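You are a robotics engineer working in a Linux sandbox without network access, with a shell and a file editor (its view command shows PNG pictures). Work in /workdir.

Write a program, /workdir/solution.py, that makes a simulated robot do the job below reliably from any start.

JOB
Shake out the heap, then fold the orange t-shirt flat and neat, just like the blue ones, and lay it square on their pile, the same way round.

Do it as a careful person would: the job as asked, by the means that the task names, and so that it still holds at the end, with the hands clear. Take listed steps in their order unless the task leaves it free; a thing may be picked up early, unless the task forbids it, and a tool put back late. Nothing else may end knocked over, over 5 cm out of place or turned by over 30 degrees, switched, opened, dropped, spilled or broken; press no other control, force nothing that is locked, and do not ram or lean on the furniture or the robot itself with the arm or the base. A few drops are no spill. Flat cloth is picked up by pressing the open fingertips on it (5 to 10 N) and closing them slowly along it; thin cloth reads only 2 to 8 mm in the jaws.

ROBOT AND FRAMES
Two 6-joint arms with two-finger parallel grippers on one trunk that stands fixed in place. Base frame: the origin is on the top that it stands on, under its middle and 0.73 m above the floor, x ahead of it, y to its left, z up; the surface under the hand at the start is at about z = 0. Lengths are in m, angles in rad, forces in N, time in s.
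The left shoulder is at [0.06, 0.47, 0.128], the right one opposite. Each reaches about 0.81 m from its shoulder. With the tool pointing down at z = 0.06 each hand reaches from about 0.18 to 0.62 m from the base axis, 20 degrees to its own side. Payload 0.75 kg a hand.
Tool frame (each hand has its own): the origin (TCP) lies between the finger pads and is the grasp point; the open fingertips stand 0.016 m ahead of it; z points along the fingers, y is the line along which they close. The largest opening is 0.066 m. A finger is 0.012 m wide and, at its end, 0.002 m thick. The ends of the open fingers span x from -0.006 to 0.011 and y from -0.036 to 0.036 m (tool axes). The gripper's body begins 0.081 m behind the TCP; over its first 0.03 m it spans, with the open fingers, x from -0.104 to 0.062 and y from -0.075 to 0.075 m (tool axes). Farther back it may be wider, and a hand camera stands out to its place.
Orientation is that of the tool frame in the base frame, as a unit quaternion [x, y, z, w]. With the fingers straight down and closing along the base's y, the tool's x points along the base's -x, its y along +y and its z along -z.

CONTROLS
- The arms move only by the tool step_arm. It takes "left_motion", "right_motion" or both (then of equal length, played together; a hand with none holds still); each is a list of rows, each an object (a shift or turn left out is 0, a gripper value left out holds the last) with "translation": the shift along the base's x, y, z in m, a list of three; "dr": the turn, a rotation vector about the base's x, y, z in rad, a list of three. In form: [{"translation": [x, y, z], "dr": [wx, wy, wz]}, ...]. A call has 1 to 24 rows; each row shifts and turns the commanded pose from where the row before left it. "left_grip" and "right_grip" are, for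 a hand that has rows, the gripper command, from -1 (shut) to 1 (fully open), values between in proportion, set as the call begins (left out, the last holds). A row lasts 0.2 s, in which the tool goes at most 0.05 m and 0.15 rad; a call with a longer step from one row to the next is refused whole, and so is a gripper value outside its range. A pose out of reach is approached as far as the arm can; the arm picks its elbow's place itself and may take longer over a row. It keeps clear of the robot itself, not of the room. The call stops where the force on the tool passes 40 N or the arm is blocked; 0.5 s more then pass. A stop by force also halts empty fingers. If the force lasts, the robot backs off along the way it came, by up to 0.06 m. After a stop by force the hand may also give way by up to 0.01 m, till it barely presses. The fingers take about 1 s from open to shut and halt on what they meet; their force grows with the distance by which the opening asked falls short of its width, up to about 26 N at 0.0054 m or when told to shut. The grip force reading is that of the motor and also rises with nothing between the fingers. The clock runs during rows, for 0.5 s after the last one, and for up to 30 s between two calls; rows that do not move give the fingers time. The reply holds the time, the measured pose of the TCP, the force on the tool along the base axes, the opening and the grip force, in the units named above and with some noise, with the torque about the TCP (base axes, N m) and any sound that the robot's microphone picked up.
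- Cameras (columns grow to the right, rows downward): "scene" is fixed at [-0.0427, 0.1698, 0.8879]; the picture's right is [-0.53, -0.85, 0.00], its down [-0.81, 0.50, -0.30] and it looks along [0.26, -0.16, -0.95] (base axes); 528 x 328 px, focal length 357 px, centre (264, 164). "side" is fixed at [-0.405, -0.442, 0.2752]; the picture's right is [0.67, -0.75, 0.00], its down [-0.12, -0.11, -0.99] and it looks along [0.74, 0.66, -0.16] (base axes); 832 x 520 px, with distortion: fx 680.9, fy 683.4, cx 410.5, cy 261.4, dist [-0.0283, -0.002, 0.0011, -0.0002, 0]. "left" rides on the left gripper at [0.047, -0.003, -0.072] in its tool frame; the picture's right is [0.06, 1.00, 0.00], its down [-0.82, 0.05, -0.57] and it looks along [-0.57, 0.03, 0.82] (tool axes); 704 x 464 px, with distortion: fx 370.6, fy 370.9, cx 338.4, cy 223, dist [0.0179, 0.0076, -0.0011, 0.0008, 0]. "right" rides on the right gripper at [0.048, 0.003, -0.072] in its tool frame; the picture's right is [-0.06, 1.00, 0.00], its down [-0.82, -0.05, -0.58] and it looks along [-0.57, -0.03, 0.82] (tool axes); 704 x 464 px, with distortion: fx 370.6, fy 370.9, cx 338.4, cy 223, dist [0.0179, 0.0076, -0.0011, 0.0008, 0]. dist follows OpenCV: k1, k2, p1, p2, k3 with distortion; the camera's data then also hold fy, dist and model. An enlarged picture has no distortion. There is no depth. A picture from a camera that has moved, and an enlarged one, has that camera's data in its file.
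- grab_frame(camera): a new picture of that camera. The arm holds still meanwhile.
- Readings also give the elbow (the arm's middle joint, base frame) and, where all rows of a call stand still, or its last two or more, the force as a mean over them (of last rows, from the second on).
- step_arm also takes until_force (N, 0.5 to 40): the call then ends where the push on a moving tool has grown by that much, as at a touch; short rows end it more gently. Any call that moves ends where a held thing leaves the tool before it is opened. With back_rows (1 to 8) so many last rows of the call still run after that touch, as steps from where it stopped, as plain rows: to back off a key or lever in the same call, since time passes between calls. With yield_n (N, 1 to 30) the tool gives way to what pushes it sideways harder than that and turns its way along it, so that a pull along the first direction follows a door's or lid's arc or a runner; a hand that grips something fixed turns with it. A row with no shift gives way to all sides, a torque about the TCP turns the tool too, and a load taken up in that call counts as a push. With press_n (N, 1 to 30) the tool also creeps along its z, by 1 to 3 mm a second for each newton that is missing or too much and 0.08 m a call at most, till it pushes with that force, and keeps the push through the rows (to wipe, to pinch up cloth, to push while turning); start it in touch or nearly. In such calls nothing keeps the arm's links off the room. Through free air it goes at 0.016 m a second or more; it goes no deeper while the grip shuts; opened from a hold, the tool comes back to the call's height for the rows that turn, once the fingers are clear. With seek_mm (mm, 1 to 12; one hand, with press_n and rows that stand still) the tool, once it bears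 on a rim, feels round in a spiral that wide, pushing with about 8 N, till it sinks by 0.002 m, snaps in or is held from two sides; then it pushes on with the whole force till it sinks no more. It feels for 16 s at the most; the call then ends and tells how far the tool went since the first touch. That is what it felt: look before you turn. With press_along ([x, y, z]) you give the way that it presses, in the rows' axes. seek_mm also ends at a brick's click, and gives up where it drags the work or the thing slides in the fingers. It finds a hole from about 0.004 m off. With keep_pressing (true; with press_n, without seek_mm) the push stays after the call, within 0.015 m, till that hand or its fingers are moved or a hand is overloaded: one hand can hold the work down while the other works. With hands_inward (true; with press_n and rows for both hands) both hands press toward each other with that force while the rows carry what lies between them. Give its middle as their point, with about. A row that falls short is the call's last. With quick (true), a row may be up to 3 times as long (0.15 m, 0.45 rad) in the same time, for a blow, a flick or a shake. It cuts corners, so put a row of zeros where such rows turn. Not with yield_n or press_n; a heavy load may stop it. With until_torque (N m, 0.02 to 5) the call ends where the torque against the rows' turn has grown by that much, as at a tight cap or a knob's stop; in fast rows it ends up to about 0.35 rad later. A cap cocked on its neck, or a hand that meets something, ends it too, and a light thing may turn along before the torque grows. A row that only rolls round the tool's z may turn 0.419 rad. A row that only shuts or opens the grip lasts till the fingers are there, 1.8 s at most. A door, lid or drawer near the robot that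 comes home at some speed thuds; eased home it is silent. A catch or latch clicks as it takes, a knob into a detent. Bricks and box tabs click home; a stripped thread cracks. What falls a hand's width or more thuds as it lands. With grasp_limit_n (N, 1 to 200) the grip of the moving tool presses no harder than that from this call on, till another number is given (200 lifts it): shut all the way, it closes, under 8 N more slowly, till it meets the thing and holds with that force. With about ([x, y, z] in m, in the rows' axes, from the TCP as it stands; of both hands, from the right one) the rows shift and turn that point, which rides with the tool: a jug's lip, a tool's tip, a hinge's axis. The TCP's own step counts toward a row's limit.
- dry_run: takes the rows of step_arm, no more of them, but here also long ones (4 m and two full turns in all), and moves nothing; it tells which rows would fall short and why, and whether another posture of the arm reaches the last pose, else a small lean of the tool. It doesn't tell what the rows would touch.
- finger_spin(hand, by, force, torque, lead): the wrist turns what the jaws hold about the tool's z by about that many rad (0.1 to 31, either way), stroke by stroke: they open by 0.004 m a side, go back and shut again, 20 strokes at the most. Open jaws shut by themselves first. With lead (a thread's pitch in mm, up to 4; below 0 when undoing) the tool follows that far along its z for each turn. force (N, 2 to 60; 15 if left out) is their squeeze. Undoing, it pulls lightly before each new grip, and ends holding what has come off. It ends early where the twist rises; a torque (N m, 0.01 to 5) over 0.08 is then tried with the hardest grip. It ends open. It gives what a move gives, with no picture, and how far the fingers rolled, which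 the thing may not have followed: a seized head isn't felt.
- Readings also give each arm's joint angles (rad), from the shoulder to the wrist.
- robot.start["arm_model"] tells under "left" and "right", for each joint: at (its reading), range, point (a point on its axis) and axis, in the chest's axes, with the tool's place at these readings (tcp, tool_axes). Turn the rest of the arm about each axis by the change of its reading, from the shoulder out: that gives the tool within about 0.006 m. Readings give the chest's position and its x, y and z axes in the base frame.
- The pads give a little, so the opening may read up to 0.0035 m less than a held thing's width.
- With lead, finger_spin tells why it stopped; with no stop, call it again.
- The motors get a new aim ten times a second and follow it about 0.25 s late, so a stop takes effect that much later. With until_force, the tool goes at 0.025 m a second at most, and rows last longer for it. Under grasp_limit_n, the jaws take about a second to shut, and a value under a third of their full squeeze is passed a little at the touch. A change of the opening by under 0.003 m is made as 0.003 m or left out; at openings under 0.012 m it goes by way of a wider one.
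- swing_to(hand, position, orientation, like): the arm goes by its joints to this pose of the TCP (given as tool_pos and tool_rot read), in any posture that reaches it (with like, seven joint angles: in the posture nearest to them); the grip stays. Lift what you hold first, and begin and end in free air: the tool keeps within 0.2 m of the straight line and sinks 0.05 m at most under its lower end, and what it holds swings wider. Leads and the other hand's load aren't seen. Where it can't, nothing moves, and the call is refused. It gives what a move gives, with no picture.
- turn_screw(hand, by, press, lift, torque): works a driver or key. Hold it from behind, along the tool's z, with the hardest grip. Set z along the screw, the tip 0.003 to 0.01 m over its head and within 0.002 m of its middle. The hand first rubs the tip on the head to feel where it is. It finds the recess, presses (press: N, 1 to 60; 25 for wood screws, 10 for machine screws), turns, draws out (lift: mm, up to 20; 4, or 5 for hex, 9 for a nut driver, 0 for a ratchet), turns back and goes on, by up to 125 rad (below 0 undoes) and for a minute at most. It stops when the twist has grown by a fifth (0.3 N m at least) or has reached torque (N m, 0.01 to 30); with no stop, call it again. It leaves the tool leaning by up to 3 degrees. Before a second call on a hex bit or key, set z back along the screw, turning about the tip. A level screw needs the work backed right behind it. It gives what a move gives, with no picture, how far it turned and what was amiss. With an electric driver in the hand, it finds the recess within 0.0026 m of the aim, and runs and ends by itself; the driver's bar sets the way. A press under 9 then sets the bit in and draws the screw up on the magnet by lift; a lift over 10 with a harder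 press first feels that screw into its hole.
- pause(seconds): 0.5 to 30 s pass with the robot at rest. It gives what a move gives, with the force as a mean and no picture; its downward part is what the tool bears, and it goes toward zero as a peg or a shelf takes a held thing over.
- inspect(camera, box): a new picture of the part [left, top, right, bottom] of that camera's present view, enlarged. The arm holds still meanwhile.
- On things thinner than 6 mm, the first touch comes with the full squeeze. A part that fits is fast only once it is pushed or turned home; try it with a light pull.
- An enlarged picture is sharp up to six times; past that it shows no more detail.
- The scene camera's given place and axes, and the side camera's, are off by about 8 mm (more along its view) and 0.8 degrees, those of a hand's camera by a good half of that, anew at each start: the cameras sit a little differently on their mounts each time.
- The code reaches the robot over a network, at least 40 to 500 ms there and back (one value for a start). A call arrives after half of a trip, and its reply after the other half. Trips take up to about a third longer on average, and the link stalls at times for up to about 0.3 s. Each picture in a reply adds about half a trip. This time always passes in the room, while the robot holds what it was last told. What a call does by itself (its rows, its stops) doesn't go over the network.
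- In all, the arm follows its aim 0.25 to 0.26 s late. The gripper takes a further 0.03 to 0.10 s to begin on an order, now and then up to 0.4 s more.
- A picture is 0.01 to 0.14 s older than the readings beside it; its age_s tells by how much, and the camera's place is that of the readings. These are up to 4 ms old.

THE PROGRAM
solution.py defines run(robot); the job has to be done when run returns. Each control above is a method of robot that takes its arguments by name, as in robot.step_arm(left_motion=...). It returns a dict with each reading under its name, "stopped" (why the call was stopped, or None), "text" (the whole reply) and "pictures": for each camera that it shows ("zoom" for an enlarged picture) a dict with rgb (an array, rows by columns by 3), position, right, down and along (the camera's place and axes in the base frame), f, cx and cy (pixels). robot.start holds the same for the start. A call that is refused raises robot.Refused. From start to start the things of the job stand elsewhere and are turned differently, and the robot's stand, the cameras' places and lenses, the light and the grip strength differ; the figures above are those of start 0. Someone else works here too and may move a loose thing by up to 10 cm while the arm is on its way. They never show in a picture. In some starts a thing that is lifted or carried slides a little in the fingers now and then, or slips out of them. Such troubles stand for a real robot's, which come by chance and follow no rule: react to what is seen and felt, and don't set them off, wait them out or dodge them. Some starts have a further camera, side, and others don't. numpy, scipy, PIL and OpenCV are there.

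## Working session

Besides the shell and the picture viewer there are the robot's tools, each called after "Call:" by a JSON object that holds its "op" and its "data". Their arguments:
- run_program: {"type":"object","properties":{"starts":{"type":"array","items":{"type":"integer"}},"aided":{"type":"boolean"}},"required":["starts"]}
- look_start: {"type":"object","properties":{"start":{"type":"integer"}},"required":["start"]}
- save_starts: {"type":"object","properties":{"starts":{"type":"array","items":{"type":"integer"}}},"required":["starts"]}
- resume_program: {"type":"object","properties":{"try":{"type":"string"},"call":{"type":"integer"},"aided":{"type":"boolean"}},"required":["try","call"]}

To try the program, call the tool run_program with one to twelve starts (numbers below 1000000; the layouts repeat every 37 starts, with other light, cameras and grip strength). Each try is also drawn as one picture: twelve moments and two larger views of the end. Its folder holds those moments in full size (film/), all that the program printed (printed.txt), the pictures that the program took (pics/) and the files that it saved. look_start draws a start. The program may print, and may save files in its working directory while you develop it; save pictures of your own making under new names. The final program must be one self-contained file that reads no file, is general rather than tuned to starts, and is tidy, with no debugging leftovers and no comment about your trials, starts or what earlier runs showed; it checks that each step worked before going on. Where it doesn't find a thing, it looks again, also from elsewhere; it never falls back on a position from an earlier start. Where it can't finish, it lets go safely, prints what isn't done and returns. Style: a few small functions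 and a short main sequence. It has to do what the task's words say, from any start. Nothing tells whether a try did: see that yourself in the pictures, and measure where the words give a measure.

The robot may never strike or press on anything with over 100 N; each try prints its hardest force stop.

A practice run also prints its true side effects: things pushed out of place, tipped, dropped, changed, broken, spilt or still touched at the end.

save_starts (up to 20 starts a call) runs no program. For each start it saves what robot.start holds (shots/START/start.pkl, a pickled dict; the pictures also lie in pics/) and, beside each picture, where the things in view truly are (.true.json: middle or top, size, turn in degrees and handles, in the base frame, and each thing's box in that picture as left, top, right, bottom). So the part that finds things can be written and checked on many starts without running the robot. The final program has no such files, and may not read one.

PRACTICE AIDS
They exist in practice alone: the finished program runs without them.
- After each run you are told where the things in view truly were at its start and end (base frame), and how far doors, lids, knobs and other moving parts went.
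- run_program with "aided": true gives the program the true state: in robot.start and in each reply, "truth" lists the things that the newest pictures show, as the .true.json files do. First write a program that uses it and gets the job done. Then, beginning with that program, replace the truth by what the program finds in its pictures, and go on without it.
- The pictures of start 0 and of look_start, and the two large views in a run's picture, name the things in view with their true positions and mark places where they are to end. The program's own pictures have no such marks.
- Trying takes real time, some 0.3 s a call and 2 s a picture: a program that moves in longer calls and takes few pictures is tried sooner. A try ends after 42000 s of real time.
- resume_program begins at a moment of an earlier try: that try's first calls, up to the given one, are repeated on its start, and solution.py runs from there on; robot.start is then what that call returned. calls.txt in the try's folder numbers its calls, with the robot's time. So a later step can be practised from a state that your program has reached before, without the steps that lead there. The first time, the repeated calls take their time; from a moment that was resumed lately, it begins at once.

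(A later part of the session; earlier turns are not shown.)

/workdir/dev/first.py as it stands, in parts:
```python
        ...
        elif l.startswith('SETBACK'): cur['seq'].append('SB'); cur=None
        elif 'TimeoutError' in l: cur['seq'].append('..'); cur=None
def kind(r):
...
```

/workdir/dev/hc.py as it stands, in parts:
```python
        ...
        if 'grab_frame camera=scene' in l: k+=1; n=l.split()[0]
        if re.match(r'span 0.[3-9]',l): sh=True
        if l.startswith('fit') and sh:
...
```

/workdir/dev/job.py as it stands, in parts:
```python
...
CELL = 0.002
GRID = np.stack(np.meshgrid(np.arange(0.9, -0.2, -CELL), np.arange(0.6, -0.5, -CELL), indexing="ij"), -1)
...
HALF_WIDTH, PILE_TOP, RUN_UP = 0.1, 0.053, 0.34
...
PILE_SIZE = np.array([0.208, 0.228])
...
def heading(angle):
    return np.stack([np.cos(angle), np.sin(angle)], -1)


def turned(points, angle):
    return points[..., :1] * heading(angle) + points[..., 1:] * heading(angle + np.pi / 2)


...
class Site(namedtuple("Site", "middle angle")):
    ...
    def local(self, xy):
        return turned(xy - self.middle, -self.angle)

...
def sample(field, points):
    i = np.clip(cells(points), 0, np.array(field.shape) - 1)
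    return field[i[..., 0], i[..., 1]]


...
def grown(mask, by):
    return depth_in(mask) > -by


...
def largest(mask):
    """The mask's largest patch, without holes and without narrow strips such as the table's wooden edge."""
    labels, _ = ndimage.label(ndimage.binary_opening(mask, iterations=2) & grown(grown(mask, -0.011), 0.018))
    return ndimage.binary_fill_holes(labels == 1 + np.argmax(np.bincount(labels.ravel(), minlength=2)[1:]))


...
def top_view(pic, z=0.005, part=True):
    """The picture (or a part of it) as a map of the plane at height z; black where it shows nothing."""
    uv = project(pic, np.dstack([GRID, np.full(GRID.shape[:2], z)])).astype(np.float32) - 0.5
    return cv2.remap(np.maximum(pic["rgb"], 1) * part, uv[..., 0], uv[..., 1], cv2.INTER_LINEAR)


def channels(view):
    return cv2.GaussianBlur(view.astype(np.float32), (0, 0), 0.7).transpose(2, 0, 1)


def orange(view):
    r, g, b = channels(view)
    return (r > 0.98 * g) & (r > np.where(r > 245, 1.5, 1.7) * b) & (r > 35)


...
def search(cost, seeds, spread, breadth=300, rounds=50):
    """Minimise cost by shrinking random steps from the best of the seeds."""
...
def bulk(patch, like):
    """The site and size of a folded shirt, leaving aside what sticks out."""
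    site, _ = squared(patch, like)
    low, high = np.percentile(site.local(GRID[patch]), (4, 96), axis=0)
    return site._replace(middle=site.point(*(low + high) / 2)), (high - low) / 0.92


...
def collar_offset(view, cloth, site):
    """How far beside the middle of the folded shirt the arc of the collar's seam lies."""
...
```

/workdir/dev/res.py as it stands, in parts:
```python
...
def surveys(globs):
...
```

View /workdir/pics/m0.png

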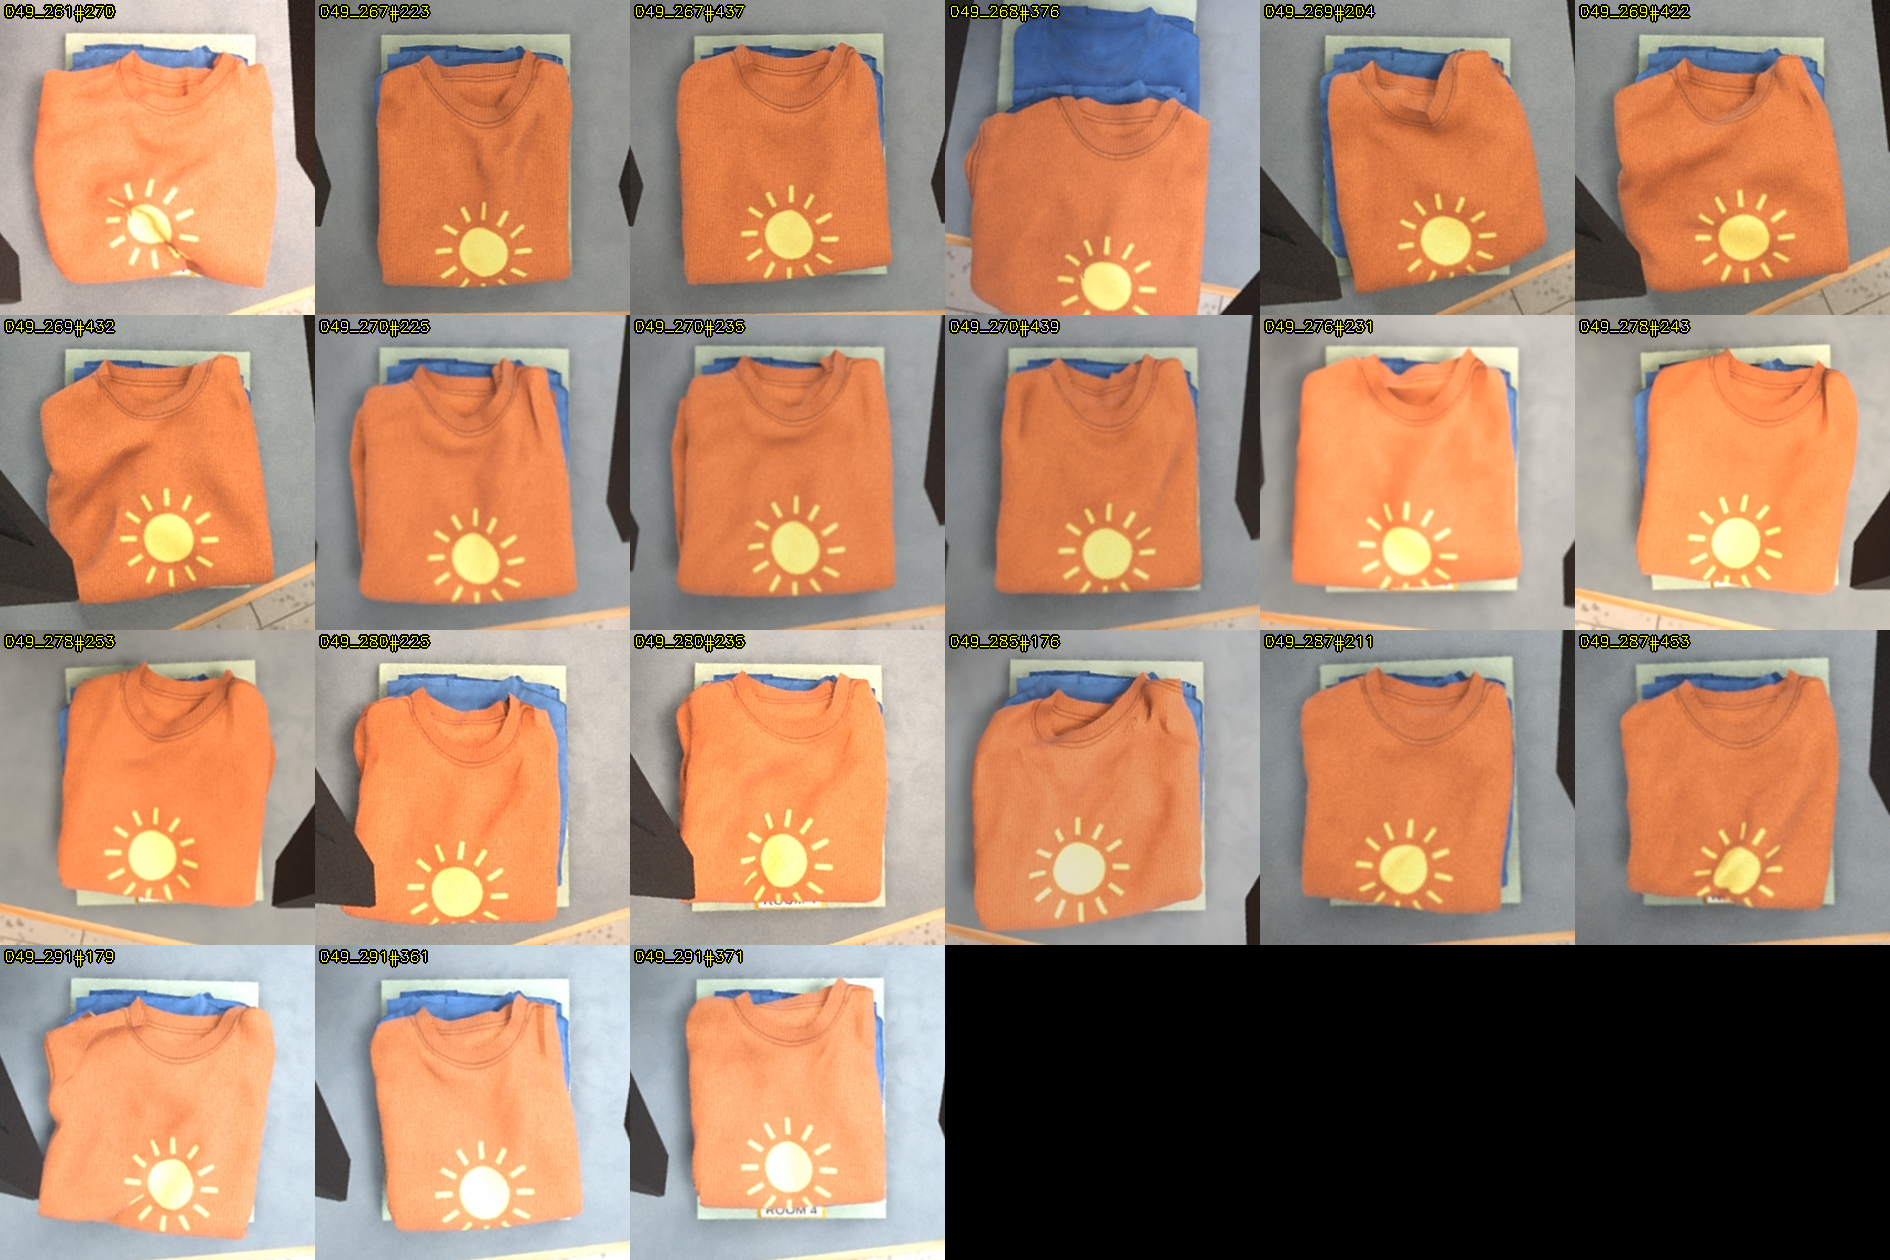

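```bash
cd /workdir; for s in 268 260; do awk '/ w=/{n=$1} /BLUE/{print n,$0} /^(end|span|hold|tip)/{print n,$0}' runs/049_start$s/log.txt | tr -s ' ' | tr '\n' '|' | cut -c1-3000; echo; echo; done; python3 dev/fits.py '049_start260,049_start267,049_start280' 205 9
```

```text
 BLUE [[0.425, 0.111, 0.043], 56.0]|13 tip [ 0.14295102 -0.05570681]|20 tip [0.13884761 0.08802247]|25 span 0.481|38 hold False 0.354|52 hold False 0.393|56 BLUE [[0.426, 0.11, 0.043], 56.0]|61 end left True 0.75 0.093 [0.292 0.208]|69 tip [ 0.15848908 -0.1081948 ]|74 span 0.498|82 end left True 0.3 0.382 [0.148 0.186]|82 end right False 0.3 0.056 [ 0.176 -0.28 ]|90 tip [0.19910975 0.10602479]|95 span 0.495|120 hold False 0.385|125 hold False 0.385|138 BLUE [[0.437, 0.104, 0.043], 58.0]|139 hold False 0.375|151 BLUE [[0.438, 0.103, 0.043], 57.0]|152 BLUE [[0.523, 0.066, 0.047], 64.0]|153 BLUE [[0.517, 0.07, 0.043], 64.0]|154 BLUE [[0.528, 0.065, 0.044], 62.0]|159 BLUE [[0.531, 0.063, 0.044], 62.0]|175 hold False 0.381|184 end left True 0.67 0.163 [0.072 0.186]|191 tip [ 0.16570749 -0.10705261]|196 span 0.505|209 hold False 0.355|223 hold False 0.408|237 hold False 0.415|251 hold False 0.377|292 BLUE [[0.529, 0.066, 0.044], 60.0]|350 span 0.163 0.165 -0.04|


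 BLUE [[0.481, 0.167, 0.043], 47.0]|13 tip [ 0.17707398 -0.00170193]|20 tip [0.18090559 0.0568327 ]|25 span 0.447|38 hold False 0.374|53 end left True 0.68 0.031 [ 0.294 -0.002]|60 tip [ 0.2798092 -0.0681507]|65 span 0.452|78 hold False 0.357|87 end left True 1.11 0.575 [0.026 0.176]|87 end right False 1.11 0.028 [ 0.396 -0.094]|95 tip [0.17529609 0.10690194]|100 span 0.495|113 hold False 0.367|122 end left True 1.06 1.846 [0.062 0.102]|122 end right False 1.06 0.846 [ 0.28 -0.182]|122 end left True 1.06 1.846 [0.062 0.102]|123 tip [ 0.38010112 -0.09220399]|131 tip [0.14013605 0.10054383]|136 span 0.491|152 hold False 0.363|161 end left True 1.11 1.806 [0.042 0.104]|161 end right False 1.11 0.786 [ 0.304 -0.16 ]|161 end left True 1.11 1.806 [0.042 0.104]|162 tip [ 0.41609518 -0.04825734]|170 tip [0.10519252 0.08294697]|175 span 0.482|188 hold False 0.358|202 hold False 0.336|216 hold False 0.353|230 hold False 0.346|239 end left True 1.23 0.113 [0.274 0.22 ]|246 tip [ 0.18752737 -0.10788127]|251 span 0.497|264 hold False 0.385|271 BLUE [[0.486, 0.159, 0.043], 52.0]|278 hold False 0.352|285 BLUE [[0.486, 0.158, 0.043], 52.0]|292 hold False 0.376|306 hold False 0.36|311 hold False 0.36|
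```

View /workdir/pics/m0.png

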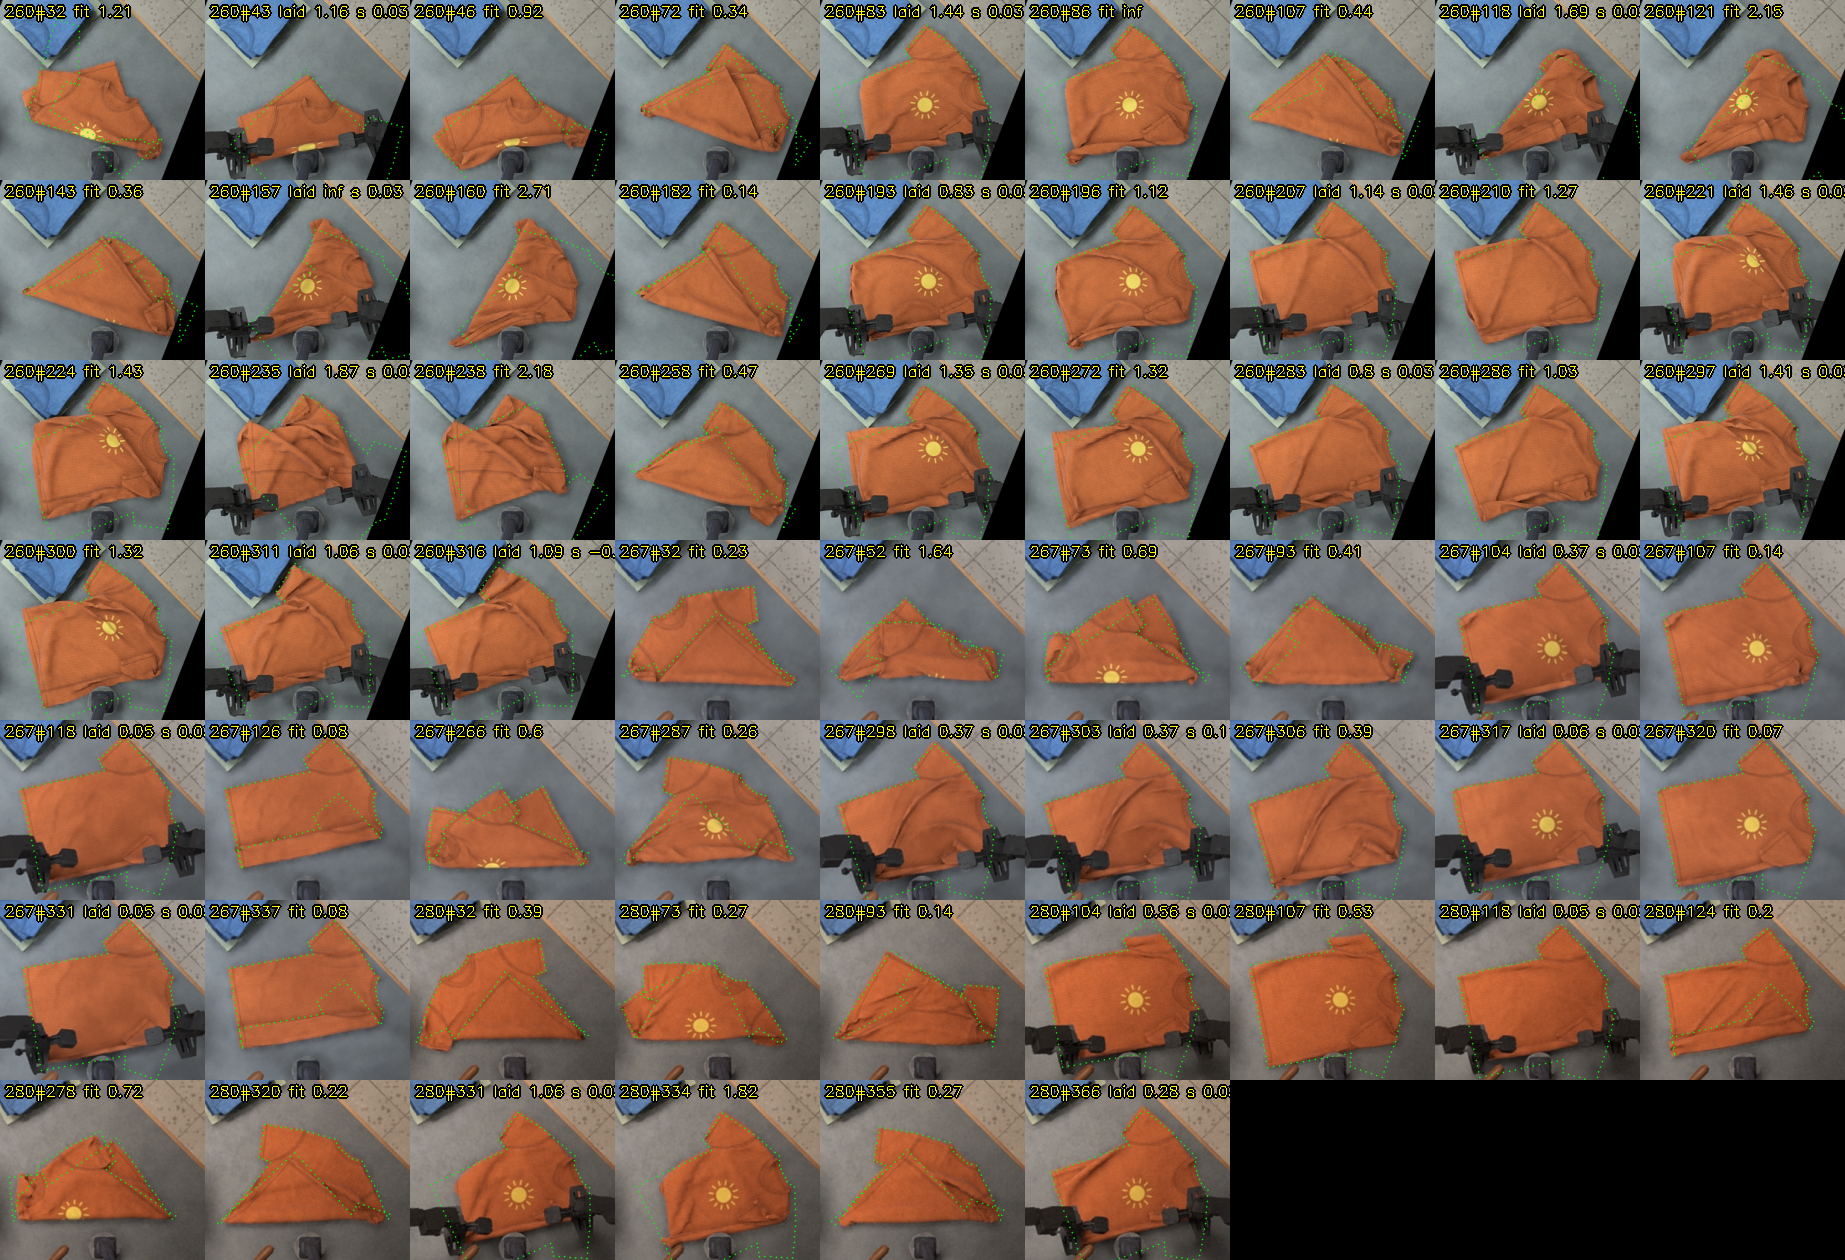

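```bash
cd /workdir; dev/lg2 049_268 130 160 260; cat dev/at.py | head -40; ls runs/049_start268/film | head -20
```

```text
laid [0.218,-0.047,0.055,3.167,1.005,-0.002] 0.75 s 0.11 flaw 1.49 astray 0.039 print False apart 0.396
131 l=1 r=1 L[0.042,0.170,0.030] F[0.3,4.4,4.3] q=-0.4 n=33 g=0.0024 R[0.097,-0.238,0.038] F[0.3,0.7,5.2] q=-0.3 n=7 g=0.0026
132 l=11 r=11 l=0.06 r=0.06 Q L[0.293,0.413,0.199] F[-7.4,2.2,-3.9] q=-0.0 n=0 g=0.0354 R[0.290,-0.459,0.192] F[-8.0,0.0,-5.7] q=-0.0 n=0 g=0.0347
fit [0.212,-0.045,0.076,3.411,0.978,-0.028] 0.81 area 0.158 flaw 1.62 side 0.94
134 l=10 r=10 l=0.09 r=0.09 Q L[0.273,0.166,0.096] F[1.3,-0.3,4.9] q=-0.4 n=0 g=0.0354 R[0.367,-0.230,0.100] F[2.2,0.9,4.8] q=-1.2 n=0 g=0.0347
sight left [0.264 0.168] [ 0.03  -0.004] 0.014
sight right [ 0.358 -0.188] [-0.004 -0.024] 0.068
137 l=1 r=1 L[0.292,0.167,0.055] F[-1.8,-0.4,8.2] q=-0.4 n=0 g=0.0351 R[0.357,-0.218,0.059] F[2.7,1.9,4.3] q=-1.1 n=0 g=0.0347
138 l=7 r=7 press_n=6 L[0.292,0.167,0.039] F[-5.1,2.8,8.6] q=-0.4 n=0 g=0.0349 R[0.359,-0.216,0.016] F[2.6,0.3,12.6] q=-1.1 n=1 g=0.0348
   BLUE [[0.437,0.104,0.043],58.0]
139 l=5 r=5 l=-1.0 r=-1.0 press_n=6 L[0.294,0.167,0.029] F[-0.5,0.7,8.5] q=-0.4 n=33 g=0.0013 R[0.356,-0.215,0.016] F[1.7,2.0,9.3] q=-1.1 n=4 g=0.006
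hold False 0.375
140 l=3 r=3 L[0.274,0.171,0.113] F[0.3,-0.4,-6.8] q=-0.4 n=33 g=0.0012 R[0.323,-0.221,0.100] F[-0.7,-1.4,-7.3] q=-1.1 n=33 g=0.003
141 l=6 r=6 Q L[0.393,0.240,0.487] F[-10.5,5.2,-17.5] q=-0.8 n=33 g=0.0012 R[0.424,-0.185,0.478] F[-11.5,-6.9,-17.4] q=-1.1 n=33 g=0.0027
142 l=5 r=5 Q L[0.459,0.259,0.512] F[-7.7,3.1,-12.4] q=-0.9 n=33 g=0.0012 R[0.489,-0.167,0.505] F[-4.2,-2.2,-2.8] q=-1.1 n=33 g=0.0027
143 l=18 r=18 L[0.060,0.181,0.051] F[1.6,-1.0,4.5] q=-0.3 n=33 g=0.0012 R[0.097,-0.235,0.052] F[1.1,0.9,5.8] q=-0.4 n=33 g=0.0027
laid [0.158,-0.033,0.025,3.239,0.993,-0.005] 0.28 s 0.03 flaw 0.57 astray 0.083 print True apart 0.404
145 l=1 r=1 L[0.059,0.177,0.031] F[-1.5,7.5,1.8] q=-0.4 n=33 g=0.0012 R[0.094,-0.227,0.033] F[1.2,0.5,4.6] q=-0.4 n=33 g=0.0027
146 l=12 r=12 l=0.06 r=0.06 Q L[0.318,0.421,0.195] F[-8.6,0.4,-4.1] q=-0.1 n=0 g=0.0352 R[0.286,-0.448,0.199] F[-7.4,-0.1,-6.1] q=-0.0 n=0 g=0.0347
fit [0.142,-0.043,0.114,3.093,1.016,-0.005] 0.61 area 0.148 flaw 1.23 side 0.27
148 l=9 r=9 l=0.09 r=0.09 Q L[0.299,0.182,0.099] F[1.7,-0.8,5.0] q=-0.6 n=0 g=0.0352 R[0.327,-0.232,0.099] F[3.0,0.2,4.6] q=-1.0 n=0 g=0.0347
sight left [0.272 0.18 ] [ 0.05  -0.008] 0.075
sight right [ 0.328 -0.204] [ 0.014 -0.014] 0.061
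151 l=1 r=1 L[0.317,0.178,0.059] F[-2.8,1.0,9.2] q=-0.6 n=0 g=0.0347 R[0.340,-0.222,0.054] F[-2.2,-2.2,1.9] q=-1.0 n=0 g=0.0347
   BLUE [[0.438,0.103,0.043],57.0]
152 l=7 r=7 press_n=6 L[0.319,0.177,0.047] F[-2.3,-0.2,5.3] q=-0.6 n=0 g=0.035 R[0.343,-0.221,0.014] F[-1.2,0.4,17.4] q=-1.0 n=0 g=0.0354
   BLUE [[0.523,0.066,0.047],64.0]
153 l=5 r=5 l=-1.0 r=-1.0 press_n=6 L[0.318,0.178,0.031] F[-3.1,2.1,7.8] q=-0.6 n=30 g=0.0 R[0.346,-0.221,0.014] F[3.9,1.7,7.4] q=-1.0 n=23 g=0.0
   BLUE [[0.517,0.07,0.043],64.0]
154 l=2 r=2 l=0.09 r=0.09 L[0.315,0.180,0.031] F[-4.9,4.2,-3.4] q=-0.6 n=0 g=0.036 R[0.338,-0.224,0.015] F[-4.5,-3.0,-3.2] q=-1.0 n=0 g=0.036
   BLUE [[0.528,0.065,0.044],62.0]
155 l=3 r=3 l=0.09 r=0.09 Q L[0.319,0.173,0.096] F[1.6,-1.1,5.4] q=-0.6 n=0 g=0.036 R[0.343,-0.217,0.094] F[3.1,1.7,4.9] q=-1.0 n=0 g=0.036
sight left [0.272 0.176] [ 0.05  -0.012] 0.092
sight right [ 0.327 -0.2  ] [0.03  0.006] 0.107
158 l=1 r=1 L[0.319,0.170,0.057] F[1.2,-1.1,4.9] q=-0.6 n=0 g=0.036 R[0.354,-0.202,0.052] F[-7.4,-8.7,0.5] q=-1.0 n=0 g=0.036
159 l=7 r=7 press_n=6 L[0.318,0.170,0.029] F[-1.5,2.2,4.3] q=-0.6 n=0 g=0.0357 R[0.361,-0.196,0.014] F[3.8,1.5,15.3] q=-1.0 n=1 g=0.0364
   BLUE [[0.531,0.063,0.044],62.0]
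160 l=5 r=5 l=-1.0 r=-1.0 press_n=6 L[0.314,0.168,0.029] F[-3.0,-0.6,9.7] q=-0.6 n=4 g=0.0051 R[0.359,-0.194,0.015] F[5.2,3.9,9.3] q=-1.0 n=24 g=0.0
"""at.py cols W half RUN:call,call ... : crops round the true shirt of the pictures taken in these calls"""
import sys,json,re; sys.path.insert(0,'/workdir/dev')
from viz import *
def pictures(r):
    out={};n={};t=None;last=None
    for l in open(f'/workdir/runs/{r}/log.txt'):
        if 'TRUTH' in l:
            t=json.loads(l.split('TRUTH')[1])['centre']
            if last: out[last][1]=t
        m=re.match(r'(\d+) grab_frame camera=(\w+)',l)
        if m:
            n[m[2]]=n.get(m[2],0)+1; fs=sorted(glob.glob(f'/workdir/keep/{r}/*_{m[2]}.png')); last=int(m[1]); out[last]=[fs[min(n[m[2]],len(fs)-1)],t,m[2]]
    return out
if __name__=='__main__':
    cols,W,half=int(sys.argv[1]),int(sys.argv[2]),float(sys.argv[3]); ims=[];L=[]
    for a in sys.argv[4:]:
        r,calls=a.split(':'); r=r.replace('_','_start'); P=pictures(r)
        for i in map(int,calls.split(',')):
            f,c,_=P[i]; p=load(f); c=np.array(c); u,v=project(p,c); s=half*p['f']/np.linalg.norm(c-p['position']); k=W/2/s
            ims.append(cv2.warpAffine(p['rgb'][:,:,::-1].copy(),np.array([[k,0,W/2-k*u],[0,k,W*0.4-k*v]]),(W,int(W*.8)),flags=cv2.INTER_CUBIC)); L.append(f"{r.split('start')[1]}#{i}")
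    sheet(ims,cols,'/workdir/pics/m0.png',labels=L)
00_0s.png
01_68s.png
02_171s.png
03_316s.png
04_404s.png
05_486s.png
06_541s.png
07_597s.png
08_635s.png
09_654s.png
10_678s.png
11_704s.png
```

```bash
cd /workdir; python3 dev/fits.py '049_start268,049_start276' 205 9
```

```text
(no output)
```

View /workdir/pics/m0.png

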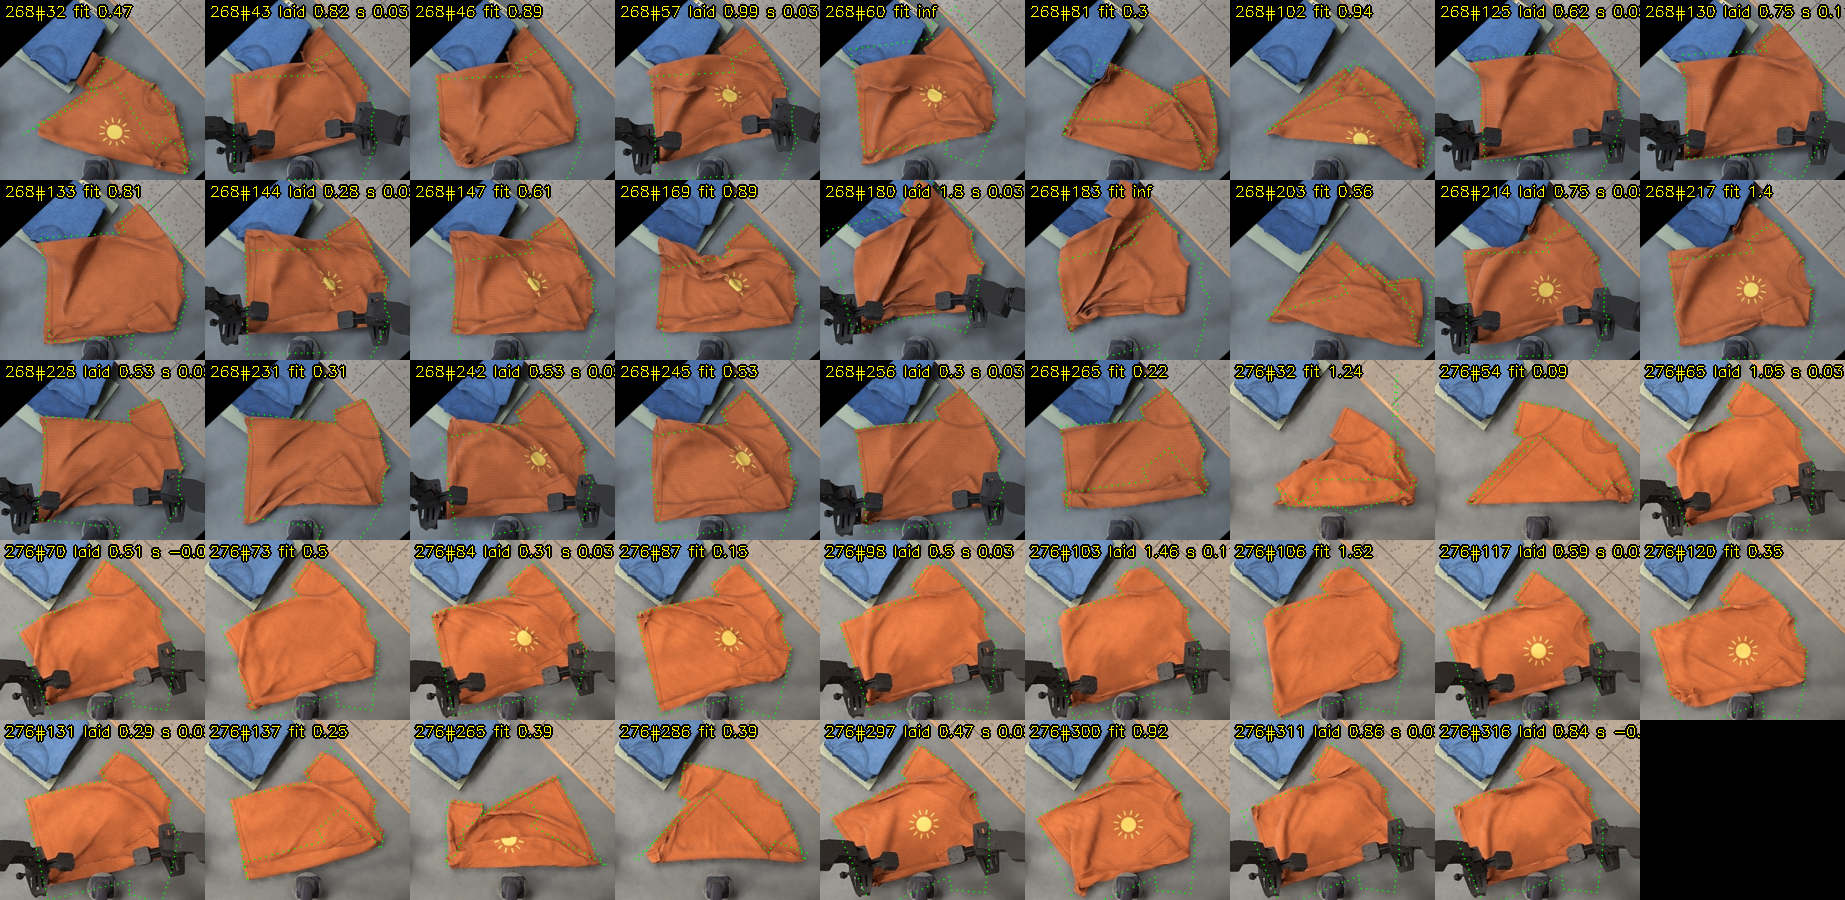

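```bash
cd /workdir; cat > dev/first2.py <<'EOF'
"""first2.py GLOB: how each shake began and what came of it"""
import sys,glob,re,json,numpy as np
R=[]
for d in sorted(sum((glob.glob('/workdir/runs/'+p) for p in sys.argv[1].split(',')),[])):
    n=int(d.split('start')[1])%37; shift=2 if n in(9,31) else 1 if n in(0,1,4,12,17,19,24,25,30) else 0; cur=None; how=None; tips=0
    for l in open(d+'/log.txt'):
        if re.match(r'\d+ ',l): k=l.split()[0]
        if l.startswith('end'): how=l.split()[1]
        if l.startswith('tip'): tips+=1
        if re.match(r'span 0.[3-9]',l):
            cur=dict(name=d.split('start')[1],k=k,shift=shift,span=l.split()[1],seq=[],how=(how if tips<2 else 'tip') if how else 'heap'); R.append(cur); how=None; tips=0
        if cur is None: continue
        if l.startswith('fit') and 'fit' not in cur: cur.update(fit=json.loads(re.search(r'\[.*?\]',l)[0])[2:5],cost=l.split(']')[1].split()[0],side=l.split()[-1])
        if l.startswith('hold'): cur['seq'].append(l.split()[2][2:4])
        if l.startswith('laid'):
            a=l[l.index(']')+1:].split(); cur['seq'][-1]+=':%.1f'%float(a[4])+'p'*(a[8]=='True')
        if l.startswith('fit') and 'far' in l: cur['seq'].append('far')
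        if l.startswith('strip'): cur['seq'].append('STRIP'); cur=None
        elif l.startswith('SETBACK'): cur['seq'].append('SB'); cur=None
        elif 'TimeoutError' in l: cur['seq'].append('..'); cur=None
for r in sorted(R,key=lambda r:r['how']): print(r['how'],r['name']+'#'+r['k'],r['shift'],r['span'],np.round(r.get('fit',0),2),r.get('cost',''),r.get('side',''),'|',' '.join(r['seq']))
EOF
python3 dev/first2.py '049*'; for s in 268 260 276 278; do echo $s; grep "^sight left" runs/049_start$s/log.txt | sed 's/sight left//' | tr -s ' ' | sed 's/\[ /[/g; s/0\././g' | tr '\n' '|'; echo; done
```

```text
heap 260#25 1 0.447 [5.99 5.64 0.05] 1.21 0.23 | 37:2.3p
heap 261#25 0 0.413 [0.57 2.53 0.06] 0.99 0.37 | 37:0.5p 39:0.2 far SB
heap 261#102 0 0.446 [3.53 5.86 0.05] 0.74 2.04 | 
heap 261#306 0 0.434 [ 3.5   5.72 -0.  ] 1.27 1.86 | SB
heap 267#25 0 0.508 [2.19 0.9  0.06] 0.23 1.41 | 
heap 267#259 0 0.516 [ 2.74  0.43 -0.01] 0.6 1.53 | 
heap 268#25 2 0.481 [0.5  2.4  0.03] 0.47 0.36 | 35:1.6 39:2.0p
heap 269#25 0 0.475 [0.62 2.51 0.02] 0.48 0.31 | 37:2.5p
heap 269#240 0 0.52 [ 2.69  0.46 -0.03] 0.19 1.92 | 
heap 270#25 0 0.43 [2.23 0.96 0.08] 0.85 1.77 | 
heap 270#271 0 0.5 [ 2.47  0.68 -0.  ] 0.62 1.51 | 
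heap 276#25 1 0.439 [4.63 2.4  0.03] 1.24 2.82 | 
heap 276#258 1 0.498 [3.62 5.8  0.04] 0.39 1.51 | 
heap 278#25 1 0.38 [4.38 2.91 0.02] 1.33 3.34 | 
heap 278#289 1 0.517 [6.29 3.07 0.01] 0.56 1.64 | 
heap 280#25 0 0.5 [2.28 0.89 0.07] 0.39 1.38 | 
heap 280#271 0 0.491 [2.55 0.6  0.  ] 0.72 1.5 | 
heap 285#25 0 0.482 [0.83 2.4  0.08] 0.4 0.17 | 39:1.0p 39:1.1 39:0.3 far STRIP
heap 285#203 0 0.52 [2.59 0.58 0.01] 0.78 1.4 | 
heap 285#350 0 0.454 0   | ..
heap 287#25 0 0.388 [0.38 0.51 0.05] 1.27 0.2 | 
heap 287#247 0 0.455 [3.23 6.22 0.07] 0.13 1.56 | 
heap 291#25 0 0.451 [2.24 0.87 0.05] 0.59 1.76 | 
heap 291#206 0 0.461 [2.72 0.37 0.06] 0.18 1.55 | 
left 260#65 1 0.452 [0.43 2.38 0.02] 0.34 0.1 | 35:2.9p
left 260#251 1 0.497 [0.35 2.44 0.04] 0.47 0.36 | 38:2.7p 35:1.6 37:2.8p 36:2.1 36:2.2 ..
left 261#123 0 0.504 [0.89 2.31 0.05] 0.37 0.38 | 35:0.2p 39:0.3 far STRIP
left 267#280 0 0.499 [0.87 2.33 0.07] 0.26 0.26 | 38:0.8 38:0.8 40:0.2p 40:0.1 far STRIP
left 268#74 2 0.498 [5.85 3.33 0.06] 0.3 1.6 | 
left 268#196 2 0.505 [5.65 3.59 0.04] 0.56 0.38 | 35:1.5p 40:1.1 41:1.1p 37:0.6 far STRIP
left 269#261 0 0.496 [0.89 2.29 0.06] 0.13 0.34 | 35:1.0 39:0.2p 40:0.2 far STRIP
left 276#279 1 0.483 [0.85 2.29 0.06] 0.39 0.35 | 35:0.9p 38:1.7 38:1.7 ..
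left 280#86 0 0.513 [5.7  3.69 0.04] 0.14 0.08 | 40:1.1p 40:0.1 far STRIP
left 280#292 0 0.476 0   | 
left 287#45 0 0.456 [0.48 2.7  0.07] 0.14 0.07 | 40:0.2p 39:1.5 39:1.4 38:0.7p 39:0.8 far STRIP
left 287#267 0 0.47 [0.84 2.36 0.02] 0.88 0.36 | 34:2.0
left 287#323 0 0.52 [0.83 2.33 0.06] 0.11 0.2 | 38:0.4 far STRIP
right 260#100 1 0.495 [5.36 3.8  0.  ] 0.44 0.18 | 36:3.4p
right 267#45 0 0.513 [5.5  4.07 0.02] 1.64 0.3 | 
right 267#86 0 0.466 [5.5  3.93 0.01] 0.41 0.23 | 38:0.8p 4:0.1 far STRIP
right 268#95 2 0.495 [ 5.4   3.79 -0.01] 0.94 0.12 | 38:1.2 38:1.5 37:0.6p 38:3.6
right 269#59 0 0.463 [0.42 2.67 0.04] 0.83 0.34 | 38:1.2p 37:0.5 far STRIP
right 270#46 0 0.448 [4.84 4.6  0.14] 0.45 0.71 | 38:3.2p
right 270#292 0 0.462 [0.91 2.27 0.  ] 0.84 0.32 | 35:0.2p 39:0.3 far STRIP
right 280#45 0 0.473 0   | 
right 285#223 0 0.49 [5.66 4.03 0.03] 1.06 0.17 | 38:2.6p
right 291#45 0 0.454 [0.56 2.56 0.04] 0.84 0.13 | 38:0.8 38:0.6 far STRIP
right 291#226 0 0.491 [0.78 2.44 0.02] 0.44 0.45 | 34:0.6p 39:0.3 far STRIP
tip 260#136 1 0.491 [5.31 3.8  0.  ] 0.36 0.13 | 36:infp
tip 260#175 1 0.482 [0.42 2.43 0.03] 0.14 0.21 | 35:1.7p 33:2.3 35:2.9p 34:3.8
tip 267#66 0 0.47 [3.7  5.74 0.01] 0.69 1.65 | 
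tip 270#82 0 0.515 [0.75 2.36 0.04] 0.25 0.13 | 37:0.3p 39:0.7 far STRIP
tip 276#47 1 0.517 [0.82 2.35 0.06] 0.09 0.16 | 39:2.1 39:1.0 38:0.6p 39:1.0 39:2.9 35:1.2p 38:0.6 far STRIP
tip 278#46 1 0.503 [0.74 2.37 0.07] 0.09 0.05 | 39:1.0 39:0.9 39:0.6p 39:0.9 39:1.1 38:0.9p 39:0.8 far STRIP
tip 278#310 1 0.509 0   | ..
tip 280#66 0 0.479 [ 5.14  4.26 -0.02] 0.27 1.23 | 
tip 280#313 0 0.52 [0.89 2.28 0.06] 0.22 0.25 | 37:2.1p
tip 280#348 0 0.518 [0.87 2.3  0.05] 0.27 0.25 | 36:0.6p ..
tip 285#258 0 0.504 [0.91 2.29 0.06] 0.28 0.25 | 37:1.7p 37:0.2 far SB
tip 287#303 0 0.513 [0.92 2.25 0.03] 0.47 2.43 | 
268
 [.139 .088] [.008 -.008] .014| [.118 .202] [.008 -.006] .014| [.284 .24 ] [.006 -.006] .008| [.292 .208] [.004 -.004] .008| [.199 .106] [.008 -.004] .03| [.124 .202] [.008 -.004] .019| [.264 .168] [.03 -.004] .014| [.272 .18 ] [.05 -.008] .075| [.272 .176] [.05 -.012] .092| [.236 .178] [.034 -.006] .02| [.072 .186] [.004 -.004] .032| [.334 -.01 ] [.01 -.004] .022| [.28 .23] [.006 -.004] .014| [.274 .182] [.016 -.004] .038| [.288 .202] [-.002 -.004] .023| [.288 .202] [.006 -.004] .02| [.244 .115] [. -.01] .016| [.641 .098] [.027 -.012] .009| [.641 .098] [.03 -.012] .01| [.468 .215] [.004 . ] .032|
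260
 [.181 .057] [-.026 .002] .037| [.172 .224] [-.028 .006] .008| [.294 -.002] [-.024 .004] .004| [.204 .234] [-.024 .006] .018| [.175 .107] [-.024 .006] .014| [.172 .258] [-.026 .008] .009| [.14 .101] [-.026 .006] .003| [.188 .238] [-.026 .01 ] .002| [.105 .083] [-.028 .008] .008| [.188 .246] [-.024 .006] .025| [.26 .226] [-.026 .004] .013| [.286 .26 ] [-.024 .008] .017| [.262 .22 ] [-.024 .008] .01| [.274 .22 ] [-.034 .006] .004| [.18 .254] [-.026 .008] .01| [.256 .232] [-.024 .01 ] .005| [.264 .262] [-.024 .008] .018| [.264 .244] [-.022 .01 ] .001|
276
 [.271 .048] [-.01 .004] .031| [.15 .128] [-.01 .008] .007| [.098 .212] [-.01 .01] .01| [.25 .254] [-.01 .002] .01| [.306 .252] [-.01 .002] .01| [.284 .216] [-.012 -.002] .009| [.248 .29 ] [-.008 .002] .009| [.288 .24 ] [-.01 .004] .011| [.247 .093] [-.004 -.004] .006| [.638 .174] [-.004 -. ] .011| [.638 .174] [-.002 .002] .009| [.48 .311] [.002 -.004] .014| [.227 .114] [-.008 .004] .026| [.35 -.142] [-.004 .008] .051| [.112 .222] [-.008 .006] .014| [.232 .276] [-.01 .002] .008|
278
 [.237 -.007] [.01 .008] .036| [.185 .114] [.008 .008] .007| [.11 .228] [.01 .01] .007| [.326 .25 ] [.004 .016] .023| [.322 .268] [.004 .018] .027| [.326 .252] [.006 .018] .017| [.314 .266] [.004 .016] .019| [.312 .26 ] [.006 .018] .014| [.27 .088] [.006 .018] .008| [.648 .218] [.002 -.012] .007| [.648 .218] [.002 -.014] .003| [.476 .337] [.002 -.016] .014| [.242 .129] [.01 .01] .038| [.1 .104] [.012 .002] .017|
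```

```bash
cd /workdir; cat > dev/ex2.py <<'EOF'
import sys; sys.path.insert(0,'/workdir/dev')
from res import *
def collar2(view, cloth, site):
    log = np.log(channels(view)[1] + 1)
    seams = ndimage.maximum_filter((ndimage.grey_closing(log, 5) - log) * grown(cloth, -0.006), 3)
    places = np.array(list(product(np.arange(-0.06, 0.061, CELL), np.arange(0.025, 0.071, CELL), (0.046, 0.053, 0.06))))
    arcs = site.middle + turned(places[:, None, :2] + places[:, None, 2:] * ((0, 1) - heading(np.linspace(0.65, np.pi - 0.65, 25))), site.angle)
    sc=np.percentile(sample(seams, arcs), 25, axis=1)
    return places[sc.argmax()], sc.max()
for name,pic,seen,l in surveys(sys.argv[1]):
    view=top_view(pic,PILE_TOP+0.015); cloth = grown(grown(largest(orange(view)), 0.06), -0.06); q=seen.local(GRID[cloth]); site,size=bulk(cloth,seen)
    lo,hi=q.min(0)-0.001,q.max(0)+0.001; H=np.array([0.1075,0.122]); c=collar2(view,cloth,site)
    print(name,'edges',np.rint(1000*np.r_[lo+H,hi-H]),'size',np.rint(1000*(hi-lo-2*H)),'own',np.rint(1000*(np.ptp(site.local(GRID[cloth]),axis=0)+0.002-2*H)),'bulk',np.rint(1000*(size-PILE_SIZE)),'collar',round(collar_offset(view,cloth,site),3),c[0],round(float(c[1]),3))
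EOF
timeout 300 python3 dev/ex2.py '049*,048*'; python3 - <<'EOF'
import glob,re,numpy as np
D={'left':[],'right':[]}
for f in glob.glob('/workdir/runs/04[6-9]*/log.txt'):
    H={'left':[],'right':[]}; blue=False
    for l in open(f):
        if l.startswith('blue'): blue=True
        if l.startswith('pile'): blue=False
        m=re.match(r'sight (\w+) \[(.*?)\] \[(.*?)\] (\S+)',l)
        if m and not blue:
            o=np.array(m[3].split(),float); h=m[1]
            if len(H[h])>=2: D[h].append([*(o-np.median(H[h],0)),*map(float,m[2].split()),float(m[4])])
            H[h].append(o)
for h in D:
    d=np.array(D[h]); print(h,len(d),np.percentile(abs(d[:,:2]).max(1),[50,80,90,95,98]).round(3)); print(d[abs(d[:,:2]).max(1)>(0.012 if h=='left' else 0.02)].round(3))
EOF
```

```text
048_226#182 edges [ 2.  4. 18. -4.] size [17. -8.] own [19. -6.] bulk [12. -7.] collar 0.0 [0.    0.065 0.053] 0.078
048_231#184 edges [-39. -15.  12.  -2.] size [52. 13.] own [25.  0.] bulk [24.  1.] collar 0.016 [0.02  0.047 0.053] 0.07
048_238#209 edges [-35. -15.  -4. -15.] size [30. -0.] own [ 20. -13.] bulk [ 13. -12.] collar 0.046 [0.022 0.061 0.046] 0.088
048_245#187 edges [ -9. -15.  14. -12.] size [23.  3.] own [26.  0.] bulk [21. -3.] collar 0.03 [0.026 0.053 0.046] 0.074
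048_246#159 edges [-12.   8.  -0.   2.] size [12. -6.] own [11. -7.] bulk [ 8. -2.] collar 0.032 [0.032 0.053 0.06 ] 0.068
048_249#159 edges [-11.  12.  12.   2.] size [ 23. -10.] own [25. -9.] bulk [21. -9.] collar 0.014 [0.012 0.057 0.046] 0.063
049_261#270 edges [-20. -10.  14. -15.] size [34. -6.] own [34. -4.] bulk [ 27. -10.] collar 0.016 [0.014 0.063 0.06 ] 0.042
049_267#223 edges [  9. -11.  -5. -16.] size [-15.  -5.] own [-13.  -6.] bulk [-15.  -3.] collar 0.022 [0.024 0.069 0.046] 0.074
049_267#437 edges [-6. -7. -2. -7.] size [ 4. -1.] own [-1. -2.] bulk [-3. -1.] collar 0.016 [0.016 0.061 0.053] 0.07
049_268#376 edges [-33. -49.   1. -60.] size [ 35. -11.] own [ 33. -10.] bulk [25. -7.] collar 0.026 [0.022 0.061 0.046] 0.069
049_269#204 edges [ 17. -17.  25. -12.] size [8. 5.] own [ -7. -13.] bulk [-10. -12.] collar 0.006 [-0.008  0.053  0.046] 0.059
049_269#422 edges [-13. -16.  15. -17.] size [28. -2.] own [14.  1.] bulk [ 9. -9.] collar 0.002 [0.    0.067 0.046] 0.074
049_269#432 edges [-12. -12.  15.  -2.] size [27. 11.] own [10. 13.] bulk [4. 2.] collar 0.014 [0.016 0.067 0.06 ] 0.058
049_270#225 edges [-18. -12.  -1.  -9.] size [17.  4.] own [8. 1.] bulk [4. 1.] collar 0.018 [0.02  0.059 0.046] 0.051
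049_270#235 edges [-11.  -5.   2.   1.] size [14.  6.] own [11.  4.] bulk [9. 4.] collar 0.012 [0.    0.035 0.046] 0.053
049_270#439 edges [-2. -2. -7. -3.] size [-4. -1.] own [-4. -3.] bulk [-10.   0.] collar 0.008 [0.01  0.055 0.046] 0.056
049_276#231 edges [-21.   3.  -2.   1.] size [20. -2.] own [19. -4.] bulk [12. -3.] collar 0.03 [0.03  0.069 0.053] 0.043
049_278#243 edges [ 9. -2. 21.  2.] size [12.  4.] own [ 2. -7.] bulk [-2. -3.] collar 0.006 [0.008 0.059 0.06 ] 0.054
049_278#253 edges [ 4. -0. 14.  4.] size [9. 4.] own [ 2. -3.] bulk [-4. -2.] collar 0.014 [-0.014  0.063  0.046] 0.045
049_280#225 edges [-15. -18. -19. -22.] size [-4. -4.] own [-4. -4.] bulk [-9. -5.] collar 0.016 [0.014 0.051 0.053] 0.06
049_280#235 edges [-8.  3. -6. -4.] size [ 2. -7.] own [ 0. -6.] bulk [-4. -6.] collar 0.016 [0.018 0.055 0.06 ] 0.06
049_285#176 edges [-26. -26.  -7.  -7.] size [19. 19.] own [31.  1.] bulk [20. -2.] collar 0.002 [0.    0.067 0.06 ] 0.043
049_287#211 edges [-12.  -6. -10.  -2.] size [1. 4.] own [3. 2.] bulk [-3. -1.] collar 0.012 [0.016 0.057 0.06 ] 0.059
049_287#453 edges [-7. -3.  1. -4.] size [ 8. -2.] own [ 9. -2.] bulk [  0. -11.] collar 0.004 [0.006 0.053 0.053] 0.064
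049_291#179 edges [-13. -15.  12. -20.] size [25. -5.] own [20. -9.] bulk [ 10. -12.] collar 0.02 [0.02  0.065 0.06 ] 0.059
049_291#361 edges [  3.  -8.   3. -18.] size [ -0. -10.] own [-16. -18.] bulk [-16. -19.] collar 0.008 [0.008 0.055 0.06 ] 0.058
049_291#371 edges [ 3. 15. -8.  0.] size [-12. -15.] own [-18. -19.] bulk [-18. -20.] collar 0.01 [0.012 0.057 0.06 ] 0.066
left 378 [0.004 0.006 0.008 0.01  0.017]
[[ 0.022  0.001  0.264  0.168  0.014]
 [ 0.042 -0.004  0.272  0.18   0.075]
 [ 0.042 -0.007  0.272  0.176  0.092]
 [ 0.026  0.     0.236  0.178  0.02 ]
 [ 0.014 -0.008  0.416  0.112  0.007]
 [-0.013  0.017  0.304  0.254  0.008]
 [ 0.    -0.028  0.47   0.07   0.004]
 [-0.002 -0.019  0.468  0.067  0.007]
 [ 0.    -0.023  0.428  0.13   0.006]
 [ 0.006 -0.014  0.1    0.104  0.017]
 [ 0.018 -0.004  0.39   0.176  0.021]]
right 382 [0.006 0.01  0.014 0.017 0.022]
[[-0.01  -0.022  0.277 -0.154  0.007]
 [-0.01  -0.022  0.274 -0.151  0.012]
 [ 0.02   0.022  0.327 -0.2    0.107]
 [ 0.036  0.036  0.326 -0.196  0.132]
 [ 0.037  0.036  0.33  -0.18   0.037]
 [-0.021 -0.008  0.32  -0.224  0.027]
 [-0.006 -0.02   0.398 -0.028  0.023]
 [ 0.025  0.007  0.142  0.076  0.022]
 [ 0.    -0.022  0.176 -0.204  0.013]
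 [-0.018  0.022  0.118 -0.19   0.176]
 [ 0.021 -0.011  0.396  0.133  0.067]
 [-0.002 -0.024  0.076  0.084  0.017]]
```

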